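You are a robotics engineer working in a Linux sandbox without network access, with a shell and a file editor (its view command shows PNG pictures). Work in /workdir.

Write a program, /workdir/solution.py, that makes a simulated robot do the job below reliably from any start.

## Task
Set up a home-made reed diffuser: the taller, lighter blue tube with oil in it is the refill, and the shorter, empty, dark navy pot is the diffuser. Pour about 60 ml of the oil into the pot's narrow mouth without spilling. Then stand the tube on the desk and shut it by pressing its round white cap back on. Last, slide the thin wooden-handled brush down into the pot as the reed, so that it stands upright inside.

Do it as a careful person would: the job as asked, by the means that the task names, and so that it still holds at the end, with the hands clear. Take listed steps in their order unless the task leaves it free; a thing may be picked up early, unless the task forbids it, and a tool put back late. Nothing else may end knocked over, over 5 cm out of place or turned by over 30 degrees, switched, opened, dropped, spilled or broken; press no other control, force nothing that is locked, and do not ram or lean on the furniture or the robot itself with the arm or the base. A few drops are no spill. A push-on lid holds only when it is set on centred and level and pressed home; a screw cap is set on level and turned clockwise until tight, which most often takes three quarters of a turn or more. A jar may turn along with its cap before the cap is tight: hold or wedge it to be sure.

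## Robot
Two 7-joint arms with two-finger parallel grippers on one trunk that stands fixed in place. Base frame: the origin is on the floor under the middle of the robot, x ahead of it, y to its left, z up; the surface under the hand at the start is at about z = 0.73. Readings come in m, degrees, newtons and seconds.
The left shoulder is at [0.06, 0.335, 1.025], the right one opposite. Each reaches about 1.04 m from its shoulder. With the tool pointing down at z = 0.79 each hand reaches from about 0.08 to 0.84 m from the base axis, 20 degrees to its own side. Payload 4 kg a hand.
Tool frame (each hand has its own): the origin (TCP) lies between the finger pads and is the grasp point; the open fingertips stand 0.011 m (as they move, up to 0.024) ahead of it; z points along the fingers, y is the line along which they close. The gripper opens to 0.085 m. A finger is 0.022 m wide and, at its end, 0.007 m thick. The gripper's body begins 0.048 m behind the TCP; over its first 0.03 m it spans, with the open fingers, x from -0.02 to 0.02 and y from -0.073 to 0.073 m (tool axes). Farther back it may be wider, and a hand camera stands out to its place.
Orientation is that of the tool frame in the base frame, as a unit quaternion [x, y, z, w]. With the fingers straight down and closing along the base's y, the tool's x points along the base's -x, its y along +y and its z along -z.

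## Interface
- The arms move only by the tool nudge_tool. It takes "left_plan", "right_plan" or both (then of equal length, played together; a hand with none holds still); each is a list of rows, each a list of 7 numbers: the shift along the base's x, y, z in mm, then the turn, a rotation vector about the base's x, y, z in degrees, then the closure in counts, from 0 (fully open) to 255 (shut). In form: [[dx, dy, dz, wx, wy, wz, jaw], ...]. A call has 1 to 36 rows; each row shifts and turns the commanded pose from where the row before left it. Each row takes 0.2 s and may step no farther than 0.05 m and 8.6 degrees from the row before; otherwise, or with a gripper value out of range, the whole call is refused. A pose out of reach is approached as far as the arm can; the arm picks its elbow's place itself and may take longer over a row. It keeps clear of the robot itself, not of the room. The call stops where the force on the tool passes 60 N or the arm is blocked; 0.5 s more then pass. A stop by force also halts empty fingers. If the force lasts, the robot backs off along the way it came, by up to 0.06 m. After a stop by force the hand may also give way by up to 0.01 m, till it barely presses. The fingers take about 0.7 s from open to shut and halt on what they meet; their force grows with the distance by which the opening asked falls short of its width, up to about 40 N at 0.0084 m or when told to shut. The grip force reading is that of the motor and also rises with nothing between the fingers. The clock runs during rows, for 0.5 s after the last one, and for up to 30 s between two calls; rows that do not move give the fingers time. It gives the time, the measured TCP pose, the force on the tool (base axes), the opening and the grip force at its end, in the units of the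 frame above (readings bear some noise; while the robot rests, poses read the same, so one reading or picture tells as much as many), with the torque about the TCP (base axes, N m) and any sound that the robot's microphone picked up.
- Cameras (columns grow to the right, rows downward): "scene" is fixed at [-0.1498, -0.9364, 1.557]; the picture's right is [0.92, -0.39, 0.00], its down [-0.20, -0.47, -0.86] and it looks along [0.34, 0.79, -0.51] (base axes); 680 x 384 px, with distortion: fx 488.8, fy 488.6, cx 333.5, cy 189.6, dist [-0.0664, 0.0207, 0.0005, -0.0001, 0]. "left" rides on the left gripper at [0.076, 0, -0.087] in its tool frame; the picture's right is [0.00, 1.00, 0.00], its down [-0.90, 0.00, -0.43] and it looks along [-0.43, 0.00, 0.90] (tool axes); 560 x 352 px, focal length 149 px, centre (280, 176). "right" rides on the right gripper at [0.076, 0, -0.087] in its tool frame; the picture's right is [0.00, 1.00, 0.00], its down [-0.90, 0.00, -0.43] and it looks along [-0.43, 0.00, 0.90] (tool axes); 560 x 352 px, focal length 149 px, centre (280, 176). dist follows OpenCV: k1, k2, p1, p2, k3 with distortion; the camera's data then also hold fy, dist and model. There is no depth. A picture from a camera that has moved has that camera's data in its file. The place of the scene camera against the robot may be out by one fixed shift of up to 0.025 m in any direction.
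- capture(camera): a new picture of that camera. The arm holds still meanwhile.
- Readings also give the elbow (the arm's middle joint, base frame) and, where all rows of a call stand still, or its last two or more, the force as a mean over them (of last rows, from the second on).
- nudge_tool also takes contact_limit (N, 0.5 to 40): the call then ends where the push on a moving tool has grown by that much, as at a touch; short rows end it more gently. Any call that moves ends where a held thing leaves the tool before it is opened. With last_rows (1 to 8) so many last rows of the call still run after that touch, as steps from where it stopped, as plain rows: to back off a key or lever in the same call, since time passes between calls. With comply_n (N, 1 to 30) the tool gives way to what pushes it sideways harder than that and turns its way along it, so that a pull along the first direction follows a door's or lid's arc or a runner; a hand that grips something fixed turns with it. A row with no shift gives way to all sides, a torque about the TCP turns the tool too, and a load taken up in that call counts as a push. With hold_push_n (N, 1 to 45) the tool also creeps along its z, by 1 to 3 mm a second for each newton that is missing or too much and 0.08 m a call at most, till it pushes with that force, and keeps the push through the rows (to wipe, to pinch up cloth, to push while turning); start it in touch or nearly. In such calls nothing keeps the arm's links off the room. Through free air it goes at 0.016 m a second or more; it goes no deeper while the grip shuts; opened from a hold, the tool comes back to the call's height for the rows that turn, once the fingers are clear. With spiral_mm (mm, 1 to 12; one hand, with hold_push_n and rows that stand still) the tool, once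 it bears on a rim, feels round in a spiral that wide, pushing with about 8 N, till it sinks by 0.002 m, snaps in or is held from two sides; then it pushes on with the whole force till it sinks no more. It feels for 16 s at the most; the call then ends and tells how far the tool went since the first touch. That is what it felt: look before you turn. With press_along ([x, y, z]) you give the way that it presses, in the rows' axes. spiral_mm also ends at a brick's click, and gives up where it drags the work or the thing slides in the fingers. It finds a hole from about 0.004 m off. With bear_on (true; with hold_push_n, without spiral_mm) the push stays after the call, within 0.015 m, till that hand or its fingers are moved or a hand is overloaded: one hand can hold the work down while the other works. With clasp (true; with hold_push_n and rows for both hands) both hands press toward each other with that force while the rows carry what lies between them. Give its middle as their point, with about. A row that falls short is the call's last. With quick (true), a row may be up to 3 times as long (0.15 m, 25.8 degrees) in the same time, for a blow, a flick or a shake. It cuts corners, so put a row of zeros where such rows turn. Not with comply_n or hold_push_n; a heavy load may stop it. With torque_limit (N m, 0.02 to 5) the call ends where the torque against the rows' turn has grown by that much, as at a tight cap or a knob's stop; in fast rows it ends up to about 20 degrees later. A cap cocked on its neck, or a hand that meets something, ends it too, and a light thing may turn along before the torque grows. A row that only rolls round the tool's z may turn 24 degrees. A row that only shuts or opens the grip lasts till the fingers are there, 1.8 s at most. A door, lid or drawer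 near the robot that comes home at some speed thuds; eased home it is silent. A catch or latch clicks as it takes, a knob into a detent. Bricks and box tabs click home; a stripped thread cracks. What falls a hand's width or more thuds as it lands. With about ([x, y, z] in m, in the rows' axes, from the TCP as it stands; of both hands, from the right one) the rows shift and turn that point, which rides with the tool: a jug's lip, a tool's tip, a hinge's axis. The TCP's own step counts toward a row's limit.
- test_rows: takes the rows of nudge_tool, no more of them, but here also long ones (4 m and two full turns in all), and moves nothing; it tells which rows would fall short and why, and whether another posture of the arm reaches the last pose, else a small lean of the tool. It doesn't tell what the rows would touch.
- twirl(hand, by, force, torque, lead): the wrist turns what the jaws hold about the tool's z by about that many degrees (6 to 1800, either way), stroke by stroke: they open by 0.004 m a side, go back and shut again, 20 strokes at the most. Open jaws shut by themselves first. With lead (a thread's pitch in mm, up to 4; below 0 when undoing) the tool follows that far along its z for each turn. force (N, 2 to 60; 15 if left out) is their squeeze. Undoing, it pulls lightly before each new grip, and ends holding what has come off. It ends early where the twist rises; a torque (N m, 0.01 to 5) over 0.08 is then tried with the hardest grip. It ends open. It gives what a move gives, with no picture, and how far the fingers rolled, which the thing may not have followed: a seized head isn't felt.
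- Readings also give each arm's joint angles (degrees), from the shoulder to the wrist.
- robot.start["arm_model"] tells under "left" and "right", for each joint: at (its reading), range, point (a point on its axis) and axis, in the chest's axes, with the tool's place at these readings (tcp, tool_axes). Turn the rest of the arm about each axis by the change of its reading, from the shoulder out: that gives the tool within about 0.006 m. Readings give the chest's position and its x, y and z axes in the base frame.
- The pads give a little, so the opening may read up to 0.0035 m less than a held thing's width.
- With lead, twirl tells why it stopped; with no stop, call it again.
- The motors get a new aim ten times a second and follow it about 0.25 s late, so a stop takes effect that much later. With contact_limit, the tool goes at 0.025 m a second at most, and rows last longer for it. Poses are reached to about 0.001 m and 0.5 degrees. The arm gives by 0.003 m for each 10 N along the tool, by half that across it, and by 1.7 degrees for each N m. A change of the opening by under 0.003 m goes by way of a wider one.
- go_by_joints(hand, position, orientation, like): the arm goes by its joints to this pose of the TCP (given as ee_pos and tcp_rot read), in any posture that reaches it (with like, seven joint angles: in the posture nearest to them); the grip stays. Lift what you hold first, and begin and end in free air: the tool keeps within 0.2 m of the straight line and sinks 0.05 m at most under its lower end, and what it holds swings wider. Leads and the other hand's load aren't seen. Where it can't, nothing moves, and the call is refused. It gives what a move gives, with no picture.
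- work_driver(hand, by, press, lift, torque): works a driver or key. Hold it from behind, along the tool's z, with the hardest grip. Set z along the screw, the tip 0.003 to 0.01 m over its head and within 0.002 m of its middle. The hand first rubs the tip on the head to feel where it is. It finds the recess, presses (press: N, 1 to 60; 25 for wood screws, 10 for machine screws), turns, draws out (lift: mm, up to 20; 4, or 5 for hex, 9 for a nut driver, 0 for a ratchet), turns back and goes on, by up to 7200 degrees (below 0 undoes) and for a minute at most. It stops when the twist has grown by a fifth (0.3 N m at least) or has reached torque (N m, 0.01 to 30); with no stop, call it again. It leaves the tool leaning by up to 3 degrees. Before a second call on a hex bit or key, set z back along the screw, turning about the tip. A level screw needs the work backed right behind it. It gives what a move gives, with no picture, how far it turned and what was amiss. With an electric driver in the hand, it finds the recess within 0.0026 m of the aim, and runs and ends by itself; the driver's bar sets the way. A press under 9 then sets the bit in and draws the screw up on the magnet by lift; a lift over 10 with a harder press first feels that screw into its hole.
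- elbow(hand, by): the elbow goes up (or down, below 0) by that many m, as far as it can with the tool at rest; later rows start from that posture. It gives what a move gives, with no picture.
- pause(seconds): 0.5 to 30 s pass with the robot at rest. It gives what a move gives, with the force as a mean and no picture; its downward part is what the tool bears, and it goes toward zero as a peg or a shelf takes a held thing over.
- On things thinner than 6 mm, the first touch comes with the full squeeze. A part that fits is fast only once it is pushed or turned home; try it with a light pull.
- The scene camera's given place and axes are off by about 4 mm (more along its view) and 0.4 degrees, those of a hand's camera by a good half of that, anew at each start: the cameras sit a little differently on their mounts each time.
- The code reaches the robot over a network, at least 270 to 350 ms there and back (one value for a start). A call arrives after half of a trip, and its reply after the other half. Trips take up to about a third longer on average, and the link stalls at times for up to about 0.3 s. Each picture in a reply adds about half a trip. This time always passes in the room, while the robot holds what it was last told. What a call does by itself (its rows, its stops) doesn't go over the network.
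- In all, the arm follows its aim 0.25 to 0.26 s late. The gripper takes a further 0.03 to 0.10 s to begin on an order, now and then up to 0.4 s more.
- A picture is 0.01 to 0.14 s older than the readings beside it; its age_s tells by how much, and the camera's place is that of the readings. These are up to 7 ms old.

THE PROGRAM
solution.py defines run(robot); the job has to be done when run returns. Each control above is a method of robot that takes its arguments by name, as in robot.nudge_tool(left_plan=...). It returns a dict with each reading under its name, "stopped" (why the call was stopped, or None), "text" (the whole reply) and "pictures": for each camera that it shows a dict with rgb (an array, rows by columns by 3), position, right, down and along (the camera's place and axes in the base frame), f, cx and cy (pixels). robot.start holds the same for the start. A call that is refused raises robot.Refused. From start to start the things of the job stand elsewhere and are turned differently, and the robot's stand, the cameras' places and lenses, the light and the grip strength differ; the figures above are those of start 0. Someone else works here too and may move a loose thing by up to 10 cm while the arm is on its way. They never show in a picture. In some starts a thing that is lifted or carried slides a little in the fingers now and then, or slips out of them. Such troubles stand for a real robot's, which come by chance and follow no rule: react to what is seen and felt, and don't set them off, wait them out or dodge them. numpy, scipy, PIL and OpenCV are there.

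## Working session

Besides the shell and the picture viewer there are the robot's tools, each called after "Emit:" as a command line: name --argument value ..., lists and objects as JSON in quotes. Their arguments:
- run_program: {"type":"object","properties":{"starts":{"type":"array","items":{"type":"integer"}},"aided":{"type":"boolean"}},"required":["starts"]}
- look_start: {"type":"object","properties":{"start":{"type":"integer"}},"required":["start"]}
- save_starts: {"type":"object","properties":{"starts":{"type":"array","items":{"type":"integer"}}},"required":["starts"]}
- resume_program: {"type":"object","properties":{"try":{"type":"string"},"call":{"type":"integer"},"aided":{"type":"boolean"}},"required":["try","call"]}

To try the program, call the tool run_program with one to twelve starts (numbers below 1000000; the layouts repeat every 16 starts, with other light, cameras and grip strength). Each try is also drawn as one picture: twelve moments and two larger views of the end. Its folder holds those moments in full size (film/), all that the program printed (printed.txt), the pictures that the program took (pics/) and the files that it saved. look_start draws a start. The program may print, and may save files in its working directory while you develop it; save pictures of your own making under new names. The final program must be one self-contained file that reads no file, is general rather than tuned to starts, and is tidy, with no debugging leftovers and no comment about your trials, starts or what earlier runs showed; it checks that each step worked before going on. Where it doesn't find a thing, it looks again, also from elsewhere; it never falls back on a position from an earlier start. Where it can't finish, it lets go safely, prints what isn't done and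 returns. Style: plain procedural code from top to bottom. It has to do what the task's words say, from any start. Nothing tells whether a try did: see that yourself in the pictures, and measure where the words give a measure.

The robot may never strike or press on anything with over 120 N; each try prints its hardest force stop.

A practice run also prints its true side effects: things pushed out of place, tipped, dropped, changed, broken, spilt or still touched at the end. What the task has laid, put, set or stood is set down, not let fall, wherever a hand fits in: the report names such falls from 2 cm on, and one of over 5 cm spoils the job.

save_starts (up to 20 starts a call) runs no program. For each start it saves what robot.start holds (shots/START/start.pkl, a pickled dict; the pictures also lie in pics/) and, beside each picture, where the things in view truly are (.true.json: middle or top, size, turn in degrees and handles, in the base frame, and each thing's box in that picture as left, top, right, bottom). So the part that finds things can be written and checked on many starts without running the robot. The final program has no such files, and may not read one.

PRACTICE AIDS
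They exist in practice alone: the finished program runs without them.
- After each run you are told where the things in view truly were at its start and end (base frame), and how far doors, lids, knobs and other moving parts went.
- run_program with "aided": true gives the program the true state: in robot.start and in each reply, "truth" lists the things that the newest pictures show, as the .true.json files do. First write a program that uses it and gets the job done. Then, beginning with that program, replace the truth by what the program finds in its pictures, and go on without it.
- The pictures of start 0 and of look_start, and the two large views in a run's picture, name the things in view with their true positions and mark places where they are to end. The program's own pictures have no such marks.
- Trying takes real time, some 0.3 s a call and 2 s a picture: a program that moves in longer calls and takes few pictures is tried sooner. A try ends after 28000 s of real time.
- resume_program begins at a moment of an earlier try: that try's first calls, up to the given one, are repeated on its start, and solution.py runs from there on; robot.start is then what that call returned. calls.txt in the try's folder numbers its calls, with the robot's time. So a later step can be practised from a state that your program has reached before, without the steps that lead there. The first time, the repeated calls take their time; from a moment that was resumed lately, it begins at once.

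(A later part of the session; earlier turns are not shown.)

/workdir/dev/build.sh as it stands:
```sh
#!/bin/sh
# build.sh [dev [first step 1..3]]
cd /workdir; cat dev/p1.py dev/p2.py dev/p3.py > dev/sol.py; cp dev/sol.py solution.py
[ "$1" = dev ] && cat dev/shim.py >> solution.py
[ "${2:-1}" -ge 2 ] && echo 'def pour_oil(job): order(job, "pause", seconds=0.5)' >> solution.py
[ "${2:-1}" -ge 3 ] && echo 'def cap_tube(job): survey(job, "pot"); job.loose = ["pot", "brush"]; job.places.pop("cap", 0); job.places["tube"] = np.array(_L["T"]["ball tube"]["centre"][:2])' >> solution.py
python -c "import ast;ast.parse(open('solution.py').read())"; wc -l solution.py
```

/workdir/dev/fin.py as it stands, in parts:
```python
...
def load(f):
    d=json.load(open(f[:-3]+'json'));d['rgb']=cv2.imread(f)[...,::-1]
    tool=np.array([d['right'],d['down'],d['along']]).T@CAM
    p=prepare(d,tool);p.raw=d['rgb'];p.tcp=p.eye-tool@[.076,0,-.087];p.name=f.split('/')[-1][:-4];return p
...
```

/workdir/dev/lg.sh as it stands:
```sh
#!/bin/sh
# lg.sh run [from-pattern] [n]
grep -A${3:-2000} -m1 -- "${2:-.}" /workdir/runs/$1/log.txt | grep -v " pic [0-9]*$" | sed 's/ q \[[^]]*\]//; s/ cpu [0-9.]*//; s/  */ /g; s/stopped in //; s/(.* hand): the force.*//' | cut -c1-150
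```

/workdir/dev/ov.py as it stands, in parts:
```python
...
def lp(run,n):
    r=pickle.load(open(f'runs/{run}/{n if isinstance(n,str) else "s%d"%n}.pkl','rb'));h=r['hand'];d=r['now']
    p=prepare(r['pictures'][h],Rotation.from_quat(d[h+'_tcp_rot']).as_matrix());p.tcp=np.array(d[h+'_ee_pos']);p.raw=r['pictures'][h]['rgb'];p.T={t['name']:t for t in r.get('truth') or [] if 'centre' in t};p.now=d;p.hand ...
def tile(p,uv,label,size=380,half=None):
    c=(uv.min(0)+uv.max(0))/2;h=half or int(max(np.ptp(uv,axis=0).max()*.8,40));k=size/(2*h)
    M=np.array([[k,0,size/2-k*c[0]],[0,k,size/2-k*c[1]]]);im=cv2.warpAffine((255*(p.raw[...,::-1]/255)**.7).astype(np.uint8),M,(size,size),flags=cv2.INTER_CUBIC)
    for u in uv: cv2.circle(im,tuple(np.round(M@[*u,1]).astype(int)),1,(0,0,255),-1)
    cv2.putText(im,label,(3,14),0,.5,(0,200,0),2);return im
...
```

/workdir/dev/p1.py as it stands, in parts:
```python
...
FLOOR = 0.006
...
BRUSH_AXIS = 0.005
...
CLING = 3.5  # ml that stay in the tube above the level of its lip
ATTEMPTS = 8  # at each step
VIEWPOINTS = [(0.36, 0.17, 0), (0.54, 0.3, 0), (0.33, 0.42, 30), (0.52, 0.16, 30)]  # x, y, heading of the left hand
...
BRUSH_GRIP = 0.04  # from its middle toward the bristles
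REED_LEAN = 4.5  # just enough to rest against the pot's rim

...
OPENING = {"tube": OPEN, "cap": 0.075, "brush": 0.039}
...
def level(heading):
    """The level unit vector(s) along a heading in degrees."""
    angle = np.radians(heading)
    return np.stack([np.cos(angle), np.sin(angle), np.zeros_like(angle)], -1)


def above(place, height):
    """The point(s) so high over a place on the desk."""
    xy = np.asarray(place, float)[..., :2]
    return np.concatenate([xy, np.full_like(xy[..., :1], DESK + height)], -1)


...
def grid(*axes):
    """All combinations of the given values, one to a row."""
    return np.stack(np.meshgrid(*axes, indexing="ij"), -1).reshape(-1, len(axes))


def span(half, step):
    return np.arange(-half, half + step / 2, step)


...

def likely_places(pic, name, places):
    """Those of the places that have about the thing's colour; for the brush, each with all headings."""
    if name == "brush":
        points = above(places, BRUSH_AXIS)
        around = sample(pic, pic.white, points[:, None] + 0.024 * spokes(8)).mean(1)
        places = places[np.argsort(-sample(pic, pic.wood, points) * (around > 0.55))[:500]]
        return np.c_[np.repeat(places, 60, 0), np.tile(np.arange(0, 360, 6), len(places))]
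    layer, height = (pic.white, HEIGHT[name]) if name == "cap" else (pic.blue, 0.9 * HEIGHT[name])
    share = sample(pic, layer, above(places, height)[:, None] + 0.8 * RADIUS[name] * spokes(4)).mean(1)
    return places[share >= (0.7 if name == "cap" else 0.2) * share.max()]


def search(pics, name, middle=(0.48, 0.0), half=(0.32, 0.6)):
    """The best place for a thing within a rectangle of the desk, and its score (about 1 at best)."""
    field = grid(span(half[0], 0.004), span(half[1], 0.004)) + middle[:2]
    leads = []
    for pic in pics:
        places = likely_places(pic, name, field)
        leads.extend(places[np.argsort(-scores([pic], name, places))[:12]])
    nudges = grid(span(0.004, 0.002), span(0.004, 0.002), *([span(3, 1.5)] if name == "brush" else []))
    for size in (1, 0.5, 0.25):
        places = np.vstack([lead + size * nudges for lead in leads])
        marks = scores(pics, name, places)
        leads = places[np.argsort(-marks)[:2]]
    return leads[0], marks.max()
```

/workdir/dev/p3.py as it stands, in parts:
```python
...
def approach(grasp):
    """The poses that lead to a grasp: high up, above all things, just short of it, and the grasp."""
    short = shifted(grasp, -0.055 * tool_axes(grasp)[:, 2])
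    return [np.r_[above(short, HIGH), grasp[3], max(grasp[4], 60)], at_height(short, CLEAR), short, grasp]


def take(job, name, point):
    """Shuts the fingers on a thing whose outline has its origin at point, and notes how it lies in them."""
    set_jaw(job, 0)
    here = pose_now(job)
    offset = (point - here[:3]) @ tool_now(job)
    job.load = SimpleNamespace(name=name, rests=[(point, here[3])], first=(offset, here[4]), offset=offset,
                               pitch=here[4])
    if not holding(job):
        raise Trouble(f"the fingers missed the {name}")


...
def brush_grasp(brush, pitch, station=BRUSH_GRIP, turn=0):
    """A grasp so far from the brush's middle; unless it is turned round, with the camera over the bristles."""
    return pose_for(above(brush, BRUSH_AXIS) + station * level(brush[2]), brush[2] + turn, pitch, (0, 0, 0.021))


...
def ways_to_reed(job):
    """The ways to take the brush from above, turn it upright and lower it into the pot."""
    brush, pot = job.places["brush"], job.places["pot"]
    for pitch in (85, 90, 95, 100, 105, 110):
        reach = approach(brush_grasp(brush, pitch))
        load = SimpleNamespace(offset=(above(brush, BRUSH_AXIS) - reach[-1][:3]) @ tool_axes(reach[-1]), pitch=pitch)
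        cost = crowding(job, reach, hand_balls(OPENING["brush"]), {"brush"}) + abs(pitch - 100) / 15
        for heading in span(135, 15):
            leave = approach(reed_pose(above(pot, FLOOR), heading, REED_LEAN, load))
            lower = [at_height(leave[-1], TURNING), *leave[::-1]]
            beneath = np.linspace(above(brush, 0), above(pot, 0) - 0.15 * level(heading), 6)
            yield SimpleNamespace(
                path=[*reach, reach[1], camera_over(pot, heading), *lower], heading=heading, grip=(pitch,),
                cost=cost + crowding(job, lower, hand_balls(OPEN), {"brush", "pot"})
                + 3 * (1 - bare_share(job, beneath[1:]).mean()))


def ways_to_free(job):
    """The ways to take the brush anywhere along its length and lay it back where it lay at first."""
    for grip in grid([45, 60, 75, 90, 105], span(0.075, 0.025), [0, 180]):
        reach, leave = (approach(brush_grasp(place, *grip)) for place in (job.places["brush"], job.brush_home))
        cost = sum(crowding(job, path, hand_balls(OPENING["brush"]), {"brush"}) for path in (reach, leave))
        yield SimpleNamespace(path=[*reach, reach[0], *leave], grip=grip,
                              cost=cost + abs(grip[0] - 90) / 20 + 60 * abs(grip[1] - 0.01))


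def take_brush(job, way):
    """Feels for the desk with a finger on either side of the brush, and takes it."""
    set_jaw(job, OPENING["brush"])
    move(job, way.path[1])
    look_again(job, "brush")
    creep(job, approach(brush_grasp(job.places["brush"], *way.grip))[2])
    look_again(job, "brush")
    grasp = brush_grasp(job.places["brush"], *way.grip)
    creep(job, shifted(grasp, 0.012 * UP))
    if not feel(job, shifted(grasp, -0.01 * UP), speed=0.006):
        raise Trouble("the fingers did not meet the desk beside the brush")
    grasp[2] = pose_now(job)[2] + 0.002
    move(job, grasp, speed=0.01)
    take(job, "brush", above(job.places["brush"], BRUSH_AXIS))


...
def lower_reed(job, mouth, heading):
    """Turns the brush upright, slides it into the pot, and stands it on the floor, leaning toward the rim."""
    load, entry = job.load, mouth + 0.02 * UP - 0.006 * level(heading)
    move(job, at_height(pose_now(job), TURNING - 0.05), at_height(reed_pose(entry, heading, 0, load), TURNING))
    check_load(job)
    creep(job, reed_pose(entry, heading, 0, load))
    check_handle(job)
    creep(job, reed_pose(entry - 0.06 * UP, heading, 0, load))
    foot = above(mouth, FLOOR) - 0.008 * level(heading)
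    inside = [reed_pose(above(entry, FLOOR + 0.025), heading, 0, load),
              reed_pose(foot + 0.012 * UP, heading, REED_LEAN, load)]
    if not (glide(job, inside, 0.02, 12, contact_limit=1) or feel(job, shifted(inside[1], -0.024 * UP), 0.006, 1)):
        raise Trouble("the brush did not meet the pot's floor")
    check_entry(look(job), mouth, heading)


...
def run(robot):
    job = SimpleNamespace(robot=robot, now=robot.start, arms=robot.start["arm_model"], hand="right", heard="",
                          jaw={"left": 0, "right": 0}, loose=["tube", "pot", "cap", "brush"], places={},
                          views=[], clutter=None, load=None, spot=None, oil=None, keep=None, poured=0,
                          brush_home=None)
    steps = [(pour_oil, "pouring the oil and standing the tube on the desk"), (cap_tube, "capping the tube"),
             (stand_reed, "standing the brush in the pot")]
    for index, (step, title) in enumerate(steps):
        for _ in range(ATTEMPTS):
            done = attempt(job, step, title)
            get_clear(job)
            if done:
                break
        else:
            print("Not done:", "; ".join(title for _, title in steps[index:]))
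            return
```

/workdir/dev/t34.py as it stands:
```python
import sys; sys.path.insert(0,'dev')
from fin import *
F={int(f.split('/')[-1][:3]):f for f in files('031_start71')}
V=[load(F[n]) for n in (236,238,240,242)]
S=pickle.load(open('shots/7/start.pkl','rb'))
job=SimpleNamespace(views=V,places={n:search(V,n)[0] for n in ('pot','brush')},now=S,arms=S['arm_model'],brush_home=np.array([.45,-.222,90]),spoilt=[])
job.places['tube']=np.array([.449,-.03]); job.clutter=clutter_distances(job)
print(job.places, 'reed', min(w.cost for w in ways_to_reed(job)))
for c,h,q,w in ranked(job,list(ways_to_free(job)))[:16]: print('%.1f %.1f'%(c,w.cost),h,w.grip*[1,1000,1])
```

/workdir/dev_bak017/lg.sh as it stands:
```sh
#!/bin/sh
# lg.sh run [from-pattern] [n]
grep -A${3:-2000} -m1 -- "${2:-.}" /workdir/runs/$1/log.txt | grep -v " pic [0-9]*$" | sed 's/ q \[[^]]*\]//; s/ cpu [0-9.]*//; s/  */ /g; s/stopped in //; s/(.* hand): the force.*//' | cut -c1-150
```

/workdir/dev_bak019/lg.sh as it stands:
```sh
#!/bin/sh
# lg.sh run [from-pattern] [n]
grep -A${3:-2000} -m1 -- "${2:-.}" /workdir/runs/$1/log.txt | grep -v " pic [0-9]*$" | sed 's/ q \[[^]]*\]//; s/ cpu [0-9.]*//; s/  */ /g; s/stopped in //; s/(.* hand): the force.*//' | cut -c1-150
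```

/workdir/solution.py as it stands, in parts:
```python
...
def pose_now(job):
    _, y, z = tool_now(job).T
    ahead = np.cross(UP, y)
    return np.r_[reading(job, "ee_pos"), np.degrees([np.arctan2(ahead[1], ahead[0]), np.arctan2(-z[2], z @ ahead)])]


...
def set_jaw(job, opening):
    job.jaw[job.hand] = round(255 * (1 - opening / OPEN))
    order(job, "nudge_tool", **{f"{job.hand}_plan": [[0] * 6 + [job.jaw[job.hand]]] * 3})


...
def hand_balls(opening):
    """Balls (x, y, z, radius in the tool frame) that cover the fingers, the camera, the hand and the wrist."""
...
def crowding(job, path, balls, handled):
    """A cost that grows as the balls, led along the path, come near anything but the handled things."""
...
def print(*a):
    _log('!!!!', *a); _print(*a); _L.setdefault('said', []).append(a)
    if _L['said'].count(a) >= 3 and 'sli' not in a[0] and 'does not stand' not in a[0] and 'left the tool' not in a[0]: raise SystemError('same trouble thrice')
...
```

```bash
cd /workdir && dev/lg.sh 036_start51
```

```text
 c1 t333 pause l [370.4 161.3 881.3 60. 5.8] w18.1 F [0.02, 0.27, 0.62] 
 [{'centre': [0.384, 0.186, 0.833], 'tilt': 7}, {'centre': [0.393, 0.196, 0.785], 'tilt': 0}]
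 c3 t335 nudge l [370.4 161.3 881.3 60. 5.8] w39.6 F [-0.03, 0.21, 0.09] 
 [{'centre': [0.383, 0.181, 0.832], 'tilt': 11}, {'centre': [0.393, 0.196, 0.785], 'tilt': 0}]
 c5 t339 pause l [370.4 161.3 881.3 60.1 5.8] w39.6 F [-0.04, -0.09, -0.13] 
 [{'centre': [0.383, 0.181, 0.832], 'tilt': 11}, {'centre': [0.393, 0.196, 0.785], 'tilt': 0}]
 c7 t341 nudge l [343.2 114.3 886.8 60. 5.8] w39.6 F [-0.2, 0.8, -0.1] 
 [{'centre': [0.383, 0.181, 0.832], 'tilt': 11}, {'centre': [0.393, 0.196, 0.785], 'tilt': 0}]
```

```bash
cd /workdir && cat dev/ed.py | head -20 && mkdir -p dev_bak031 && cp dev/p?.py dev_bak031/ && cat > dev/e29.py <<'E'
def rep(f,a,b):
    s=open(f).read(); assert s.count(a)==1,(f,a,s.count(a)); open(f,'w').write(s.replace(a,b))
rep('dev/p1.py','ATTEMPTS = 8 ','ATTEMPTS = 12 ')
rep('dev/p1.py','REED_LEAN = 4.5 ','REED_LEAN = 3 ')
rep('dev/p3.py','foot = above(mouth, FLOOR) - 0.008 * level(heading)','foot = above(mouth, FLOOR) - 0.011 * level(heading)')
rep('dev/p3.py','''def take(job, name, point):
    """Shuts the fingers on a thing whose outline has its origin at point, and notes how it lies in them."""
    set_jaw(job, 0)''','''def take(job, name, point, opening=0):
    """Shuts the fingers on a thing whose outline has its origin at point, and notes how it lies in them."""
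    set_jaw(job, opening)''')
rep('dev/p3.py','''    """The ways to take the brush anywhere along its length and lay it back where it lay at first."""
    for grip in grid([45, 60, 75, 90, 105], span(0.075, 0.025), [0, 180]):
        reach, leave = (approach(brush_grasp(place, *grip)) for place in (job.places["brush"], job.brush_home))
        cost = sum(crowding(job, path, hand_balls(OPENING["brush"]), {"brush"}) for path in (reach, leave))
        yield SimpleNamespace(path=[*reach, reach[0], *leave], grip=grip,
                              cost=cost + abs(grip[0] - 90) / 20 + 60 * abs(grip[1] - 0.01))
''','''    """The ways to take the brush anywhere along its length, best not where it was before, and lay it back."""
    for grip in grid([45, 60, 75, 90, 105], span(0.075, 0.025), [0, 180]):
        pitch, station, _ = grip
        reach, leave = (approach(brush_grasp(place, *grip)) for place in (job.places["brush"], job.brush_home))
        cost = sum(crowding(job, path, hand_balls(OPENING["brush"]), {"brush"}) for path in (reach, leave))
        yield SimpleNamespace(
            path=[*reach, reach[0], *leave], grip=grip,
            cost=cost + abs(pitch - 90) / 20 + 100 * abs(station - 0.01) + 4 * job.stations.count(station))
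''')
rep('dev/p3.py','grip=(pitch,),','grip=grip,')
rep('dev/p3.py','''        reach = approach(brush_grasp(brush, pitch))
''','''        grip = (pitch, BRUSH_GRIP)
        reach = approach(brush_grasp(brush, *grip))
''')
rep('dev/p3.py','''    """Feels for the desk with a finger on either side of the brush, and takes it."""
''','''    """Feels for the desk with a finger on either side of the brush, and takes it.

    The oval end of the handle is held lightly, as a hard squeeze would roll it out of the fingers.
    """
''')
rep('dev/p3.py','''    take(job, "brush", above(job.places["brush"], BRUSH_AXIS))''','''    take(job, "brush", above(job.places["brush"], BRUSH_AXIS), 0.009 if way.grip[1] < -0.04 else 0)''')
rep('dev/p3.py','''    take_brush(job, way)
    job.load.rests = [''','''    take_brush(job, way)
    job.stations.append(way.grip[1])
    job.load.rests = [''')
rep('dev/p3.py','brush_home=None)','brush_home=None, stations=[])')
E
python dev/e29.py && sed -i 's/spoilt=\[\]/stations=[]/' dev/t34.py && dev/build.sh dev 3 && python dev/t34.py | head -6 && cat >> solution.py <<'E'
_ct = cap_tube
def cap_tube(job): _ct(job); job.brush_home = np.array([.449, -.22, 90])
E
```

```text
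def rep(s,a,b):
    assert s.count(a)==1,(s.count(a),a); return s.replace(a,b)
def between(s,a,b,new):
    i=s.index(a);j=s.index(b,i);return s[:i]+new+s[j:]
1293 solution.py
{'pot': array([0.5, 0.1]), 'brush': array([ 0.4, -0.1,  4.1]), 'tube': array([ 0.4, -0. ])} reed 375.49904760168283
10.8 6.5 right [ 60. -25.   0.]
10.8 6.2 right [105. -25. 180.]
11.4 9.5 right [ 75. -75.   0.]
13.9 7.6 right [ 60. -50.   0.]
14.5 13.1 right [ 75. -50.   0.]
```

Emit:
resume_program --try "031_start71" --call 198 --aided true

```text
start 71: the program ran to its end; ended at 900 s after 193 calls; force stops 0; side effects: none; picture: runs/037_start71/film.png
truly, at the start (base frame, m): ball tube middle [0.447, -0.066, 0.797], turned -112.0 degrees; brush pot middle [0.481, 0.093, 0.785], turned -67.0 degrees; dusting brush middle [0.45, -0.222, 0.734], turned -180.0 degrees; brush pot top [0.481, 0.093, 0.736], turned -67.0 degrees; ball tube cap middle [0.4, -0.15, 0.741], turned 180.0 degrees; sponge middle [0.595, 0.13, 0.746]; table tennis ball middle [0.635, -0.18, 0.754], turned 179.0 degrees; table tennis ball middle [0.62, -0.115, 0.754], turned -15.0 degrees; mug middle [0.62, 0.3, 0.777], turned -140.0 degrees; table tennis ball middle [0.648, -0.07, 0.754], turned -112.0 degrees; usb stick middle [0.636, -0.325, 0.734], turned -110.0 degrees; ball tray middle [0.66, -0.13, 0.746], turned 180.0 degrees; cracked ball middle [0.696, -0.197, 0.751], turned -83.0 degrees; table tennis ball middle [0.69, -0.125, 0.754], turned 82.0 degrees
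truly, at the end (base frame, m): ball tube middle [0.449, -0.03, 0.797], turned -113.0 degrees; brush pot middle [0.481, 0.093, 0.785], turned -67.0 degrees; dusting brush middle [0.463, 0.1, 0.834], turned 76.0 degrees; brush pot top [0.481, 0.093, 0.736], turned -67.0 degrees; mug middle [0.62, 0.3, 0.777], turned -140.0 degrees; ball tube cap middle [0.449, -0.03, 0.868], turned 180.0 degrees; table tennis ball middle [0.635, -0.18, 0.754], turned 179.0 degrees; usb stick middle [0.636, -0.325, 0.734], turned -110.0 degrees; cracked ball middle [0.696, -0.197, 0.751], turned -83.0 degrees; sponge middle [0.595, 0.13, 0.746]; table tennis ball middle [0.62, -0.115, 0.754], turned -15.0 degrees; table tennis ball middle [0.69, -0.125, 0.754], turned 82.0 degrees; ball tray middle [0.66, -0.13, 0.746], turned 180.0 degrees; table tennis ball middle [0.648, -0.07, 0.754], turned -112.0 degrees; table tennis ball middle [0.7, -0.065, 0.754], turned 151.0 degrees
While bringing the brush to the pot: row 1 steps farther than a row can; nothing moved.
While standing the brush in the pot: the brush does not stand in the pot.
While bringing the brush to the pot: a move was stopped in row 7 (right hand): the held thing left the tool; the commanded pose is now the measured one.
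While standing the brush in the pot: the brush does not stand in the pot.
While bringing the brush to the pot: a move was stopped in row 7 (right hand): the held thing left the tool; the commanded pose is now the measured one.
While standing the brush in the pot: the brush does not stand in the pot.
```

```bash
cd /workdir && grep -v -E "fit[0-9]|  pic |search (pot|tube)|reed " runs/037_start71/log.txt | sed 's/ cpu [0-9.]*//; s/  */ /g; s/stopped in //; s/(.* hand): the force.*//' | cut -c1-170 | grep -B32 -A3 "row 1 steps"; echo ......;  dev/lg.sh 037_start71 | grep -v "fit[0-9]" | grep -B5 "STOP.*held thing"
```

```text
 c1 t456 pause r [ 540.1 -300. 1100. 0.1 90. ] w85.3 F [-0.01, 0.16, 0.11] q [9, 23, 10, 67, -4, 90, 0] 
 c2 t457 nudge r [ 540.1 -300. 1100. 0.1 90. ] w85.3 F [0.03, -0.18, 0.28] q [9, 23, 10, 67, -4, 90, 0] 
 c3 t459 nudge r [ 540.1 -300. 1100. 0.1 90. ] w85.3 F [0.25, -0.11, -0.09] q [9, 23, 10, 67, -4, 90, 0] 
 c4 t461 go_by r [ 359.8 -169.5 1100.5 0.1 90.1] w85.3 F [1.1, 0.4, -0.2] q [29, 4, 1, 92, 0, 84, -28] 
 c6 t464 go_by l [ 359.5 170. 1100.1 -0.1 90.1] w85.0 F [-0.8, -0.1, 0.1] q [29, 4, 1, 93, 0, 84, -28] 
 c8 t467 go_by l [ 540.5 299.9 1099.3 0.2 90.1] w85.0 F [-0.5, 0.0, -0.3] q [9, 23, 10, 67, -4, 90, 0] 
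 c10 t470 go_by r [ 540.5 -300.1 1099.4 -0.1 90. ] w85.3 F [0.4, -0.3, 0.6] q [9, 23, 9, 67, -4, 90, 0] 
 search cap [515. 346.5] [] 0.37 TRUE [0.449, -0.03, 0.868] tilt 0
 search brush [415.5 -81. ] [4.1] 1.07 TRUE [0.415, -0.084, 0.734] tilt 89
 c12 t476 nudge r [ 540.1 -299.7 1101.1 -0.1 89.9] w85.3 F [-0.1, -0.3, -0.9] q [9, 23, 9, 67, -4, 90, 0] 
 c13 t477 nudge r [ 540.1 -299.7 1101. -0.1 89.9] w85.3 F [0.16, 0.1, -0.21] q [9, 23, 9, 67, -4, 90, 0] 
 c14 t480 go_by l [ 359.5 170. 1100.2 0.2 89.8] w85.0 F [-0.4, 0.1, -0.9] q [29, 4, 1, 93, 0, 83, -28] 
 c16 t482 go_by r [ 359.5 -169.5 1099.8 -0.2 89.9] w85.3 F [-1.7, -0.8, 0.8] q [28, 4, 0, 93, 0, 84, -28] 
 c18 t486 go_by r [ 540.3 -300.1 1099.6 -0.3 90. ] w85.3 F [-0.3, 0.2, -0.2] q [9, 23, 9, 67, -4, 90, -1] 
 c20 t489 go_by l [ 539.9 299.9 1100. 0.1 90.1] w85.0 F [-0.6, 0.2, -0.2] q [9, 23, 9, 67, -4, 90, -1] 
 search brush [415.5 -81. ] [4.5] 1.07 TRUE [0.415, -0.084, 0.734] tilt 89
 WAY 10.77 (room 6.30) right [ -89.7 -58.9 -48.7 94.4 -57.5 108.6 -150.9] {'grip': [105.0, -0.025, 180.0]}
 WAY 10.88 (room 6.56) right [-40. -26.1 -65.5 107.4 -14. 56. -19.7] {'grip': [60.0, -0.025, 0.0]}
 c22 t496 go_by l [ 399.4 580.1 1100. 0.1 90. ] w85.0 F [-0.7, -0.6, -0.1] q [-36, 15, 0, 79, 0, 86, 37] 
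 c23 t505 go_by r [ 371. -84.8 1100. -175.5 105.1] w85.3 F [0.1, -0.2, 0.1] q [-89, -58, -50, 94, -57, 107, -152] 
 test_rows every row is in reach
 c25 t507 nudge r [ 371. -84.8 1100.2 -175.5 105.1] w38.9 F [-0.18, -0.04, -0.1] q [-89, -58, -50, 94, -57, 108, -152] 
 c26 t510 nudge r [ 371.4 -84.3 925. -175.5 105.1] w38.9 F [0.3, -0.2, 0.2] q [-86, -70, -64, 117, -69, 90, -145] 
 search brush [418. -85.] [1.1] 1.03 TRUE [0.415, -0.084, 0.734] tilt 89
 c28 t517 nudge r [ 373.1 -86.3 808.2 -179. 105. ] w38.9 F [0.7, 0.9, 0.5] q [-88, -82, -76, 125, -84, 85, -144] 
 search brush [420. -85.] [183.8] 0.88 TRUE [0.415, -0.084, 0.734] tilt 89
 c30 t521 nudge r [383.8 -85.6 802.1 155.3 105.1] w38.9 F [-0.9, -0.9, 0.8] q [-96, -105, -54, 118, -89, 114, -175] 
!!!! While bringing the brush to the pot: row 1 steps farther than a row can; nothing moved.
 c31 t524 nudge r [370.4 -79.7 855.9 155.3 105. ] w38.9 F [-0.5, -0.6, -0.7] q [-91, -92, -57, 116, -78, 105, -175] 
 c32 t527 nudge r [ 371.6 -82.1 1070.5 155.3 105. ] w38.9 F [0.4, 0.2, -0.4] q [-96, -70, -42, 94, -61, 118, -175] 
 c33 t528 nudge r [ 371.5 -81.9 1070.1 155.3 105. ] w85.1 F [-0.08, 0.13, 0.11] q [-96, -70, -42, 94, -61, 117, -176] 
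......
 c92 t681 nudge r [ 449.4 -178.6 755.3 88.2 85.1] w38.9 F [-0.6, -0.1, 0.6] 
 c93 t683 nudge r [ 449.5 -178.7 755.4 88.2 85.1] w16.7 F [-0.05, -0.13, 0.27] 
 c94 t685 nudge r [ 450.1 -179.6 785.8 88.2 85.1] w16.7 F [-0.4, 0.5, -0.8] 
 ferrule 0.0 sup 1.98
 load brush [-40.4 0.7 17. ] pitch 85.1 slid 0.0 tilt 0.0 at [ 449.6 -218.4 765.4] TRUE [0.449, -0.219, 0.764] tilt 90
 c96 t688 nudge r [ 449. -184. 919.9 88.3 84.9] w0.0 F [-0.2, 0.4, 0.7] STOP row 7 (right hand): the held thing left the tool; the commanded pose is n
--
 c128 t759 nudge r [ 465. -180.5 755.6 82.3 85.2] w38.9 F [0.2, 0.5, -0.7] 
 c129 t761 nudge r [ 465. -180.5 755.5 82.3 85.2] w16.7 F [0.0, -0.21, -0.04] 
 c130 t763 nudge r [ 465.4 -181. 785.2 82.3 85.2] w16.7 F [0.1, 0.0, 0.6] 
 ferrule 1.0 sup 1.85
 load brush [-38.5 -0.5 17.3] pitch 85.2 slid 1.0 tilt 0.0 at [ 460. -217.5 764.7] TRUE [0.461, -0.218, 0.763] tilt 89
 c132 t766 nudge r [ 464.1 -183.7 924.8 82.3 85.2] w0.1 F [0.1, 0.2, 0.0] thud STOP row 7 (right hand): the held thing left the tool; the commanded po
```

```bash
cd /workdir && cat > dev/e30.py <<'E'
def rep(f,a,b):
    s=open(f).read(); assert s.count(a)==1,(f,a,s.count(a)); open(f,'w').write(s.replace(a,b))
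rep('dev/p1.py','''def likely_places(pic, name, places):
    """Those of the places that have about the thing's colour; for the brush, each with all headings."""''','''def likely_places(pic, name, places, headings):
    """Those of the places that have about the thing's colour; for the brush, each with all the headings."""''')
rep('dev/p1.py','np.c_[np.repeat(places, 60, 0), np.tile(np.arange(0, 360, 6), len(places))]','np.c_[np.repeat(places, len(headings), 0), np.tile(headings, len(places))]')
rep('dev/p1.py','''    """The best place for a thing within a rectangle of the desk, and its score (about 1 at best)."""
    field = grid(span(half[0], 0.004), span(half[1], 0.004)) + middle[:2]
''','''    """The best place for a thing within a rectangle of the desk, and its score (about 1 at best).

    Where the middle comes with a heading, the thing has to lie about that way.
    """
    field = grid(span(half[0], 0.004), span(half[1], 0.004)) + middle[:2]
    headings = middle[2] + span(18, 6) if len(middle) > 2 else np.arange(0, 360, 6)
''')
rep('dev/p1.py','likely_places(pic, name, field)','likely_places(pic, name, field, headings)')
rep('dev/p3.py','''    take_brush(job, way)
    job.stations.append(way.grip[1])
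''','''    job.stations.append(way.grip[1])
    take_brush(job, way)
''')
E
python dev/e30.py && dev/build.sh && awk 'length>120' solution.py | wc -l && python - <<'E'
import sys,glob,re; sys.path.insert(0,'dev')
from ov import *
# close looks at the brush in aided runs, with the restricted search
for run in ('037_start71','025_start40','025_start41','024_start30','034_start72'):
    out=[]
    for f in sorted(glob.glob(f'runs/{run}/s*.pkl'),key=lambda f:int(f.split('/s')[-1][:-4])):
        n=int(f.split('/s')[-1][:-4]);p=lp(run,n);b=p.T.get('dusting brush')
        if not b or abs(p.now[p.hand+'_grip_width']-.039)>.003: continue
        here=pose_now(SimpleNamespace(now=p.now,hand=p.hand));h=here[3]+(180 if abs(here[3])>170 else 0)
        pl,s=search([p],'brush',np.r_[b['centre'][:2],h+3],(.04,.04))
        out.append('%.0fmm %.0fdeg %.2f'%(np.linalg.norm(pl[:2]-b['centre'][:2])*1000,pl[2]-h,s))
    print(run,' | '.join(out[:10]))
E
cp solution.py dev/final_v3.py
```

```text
1241 solution.py
0
037_start71 3mm -3deg 1.02 | 10mm -0deg 0.88 | 3mm -0deg 1.13 | 2mm 2deg 1.03 | 2mm -0deg 1.11 | 2mm -0deg 1.02 | 3mm -2deg 1.07 | 2mm 0deg 0.95 | 3mm -1deg 1.10 | 2mm -0deg 0.99
025_start40 3mm 0deg 1.18 | 4mm 0deg 1.15
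025_start41 7mm 1deg 1.14 | 6mm -1deg 1.04 | 7mm 0deg 1.15 | 46mm 5deg 0.32 | 6mm -0deg 1.15 | 7mm -1deg 1.07 | 2mm 0deg 0.85 | 2mm 0deg 0.80
024_start30 4mm 0deg 0.87 | 4mm 1deg 0.89 | 3mm -1deg 0.82 | 4mm 0deg 0.86
034_start72 2mm -0deg 1.17 | 2mm -0deg 1.14 | 2mm 0deg 1.19 | 2mm 1deg 1.19 | 2mm 1deg 1.19 | 2mm -0deg 1.18 | 2mm 0deg 1.19 | 3mm -0deg 1.20 | 4mm -4deg 1.18 | 3mm 0deg 1.18
```

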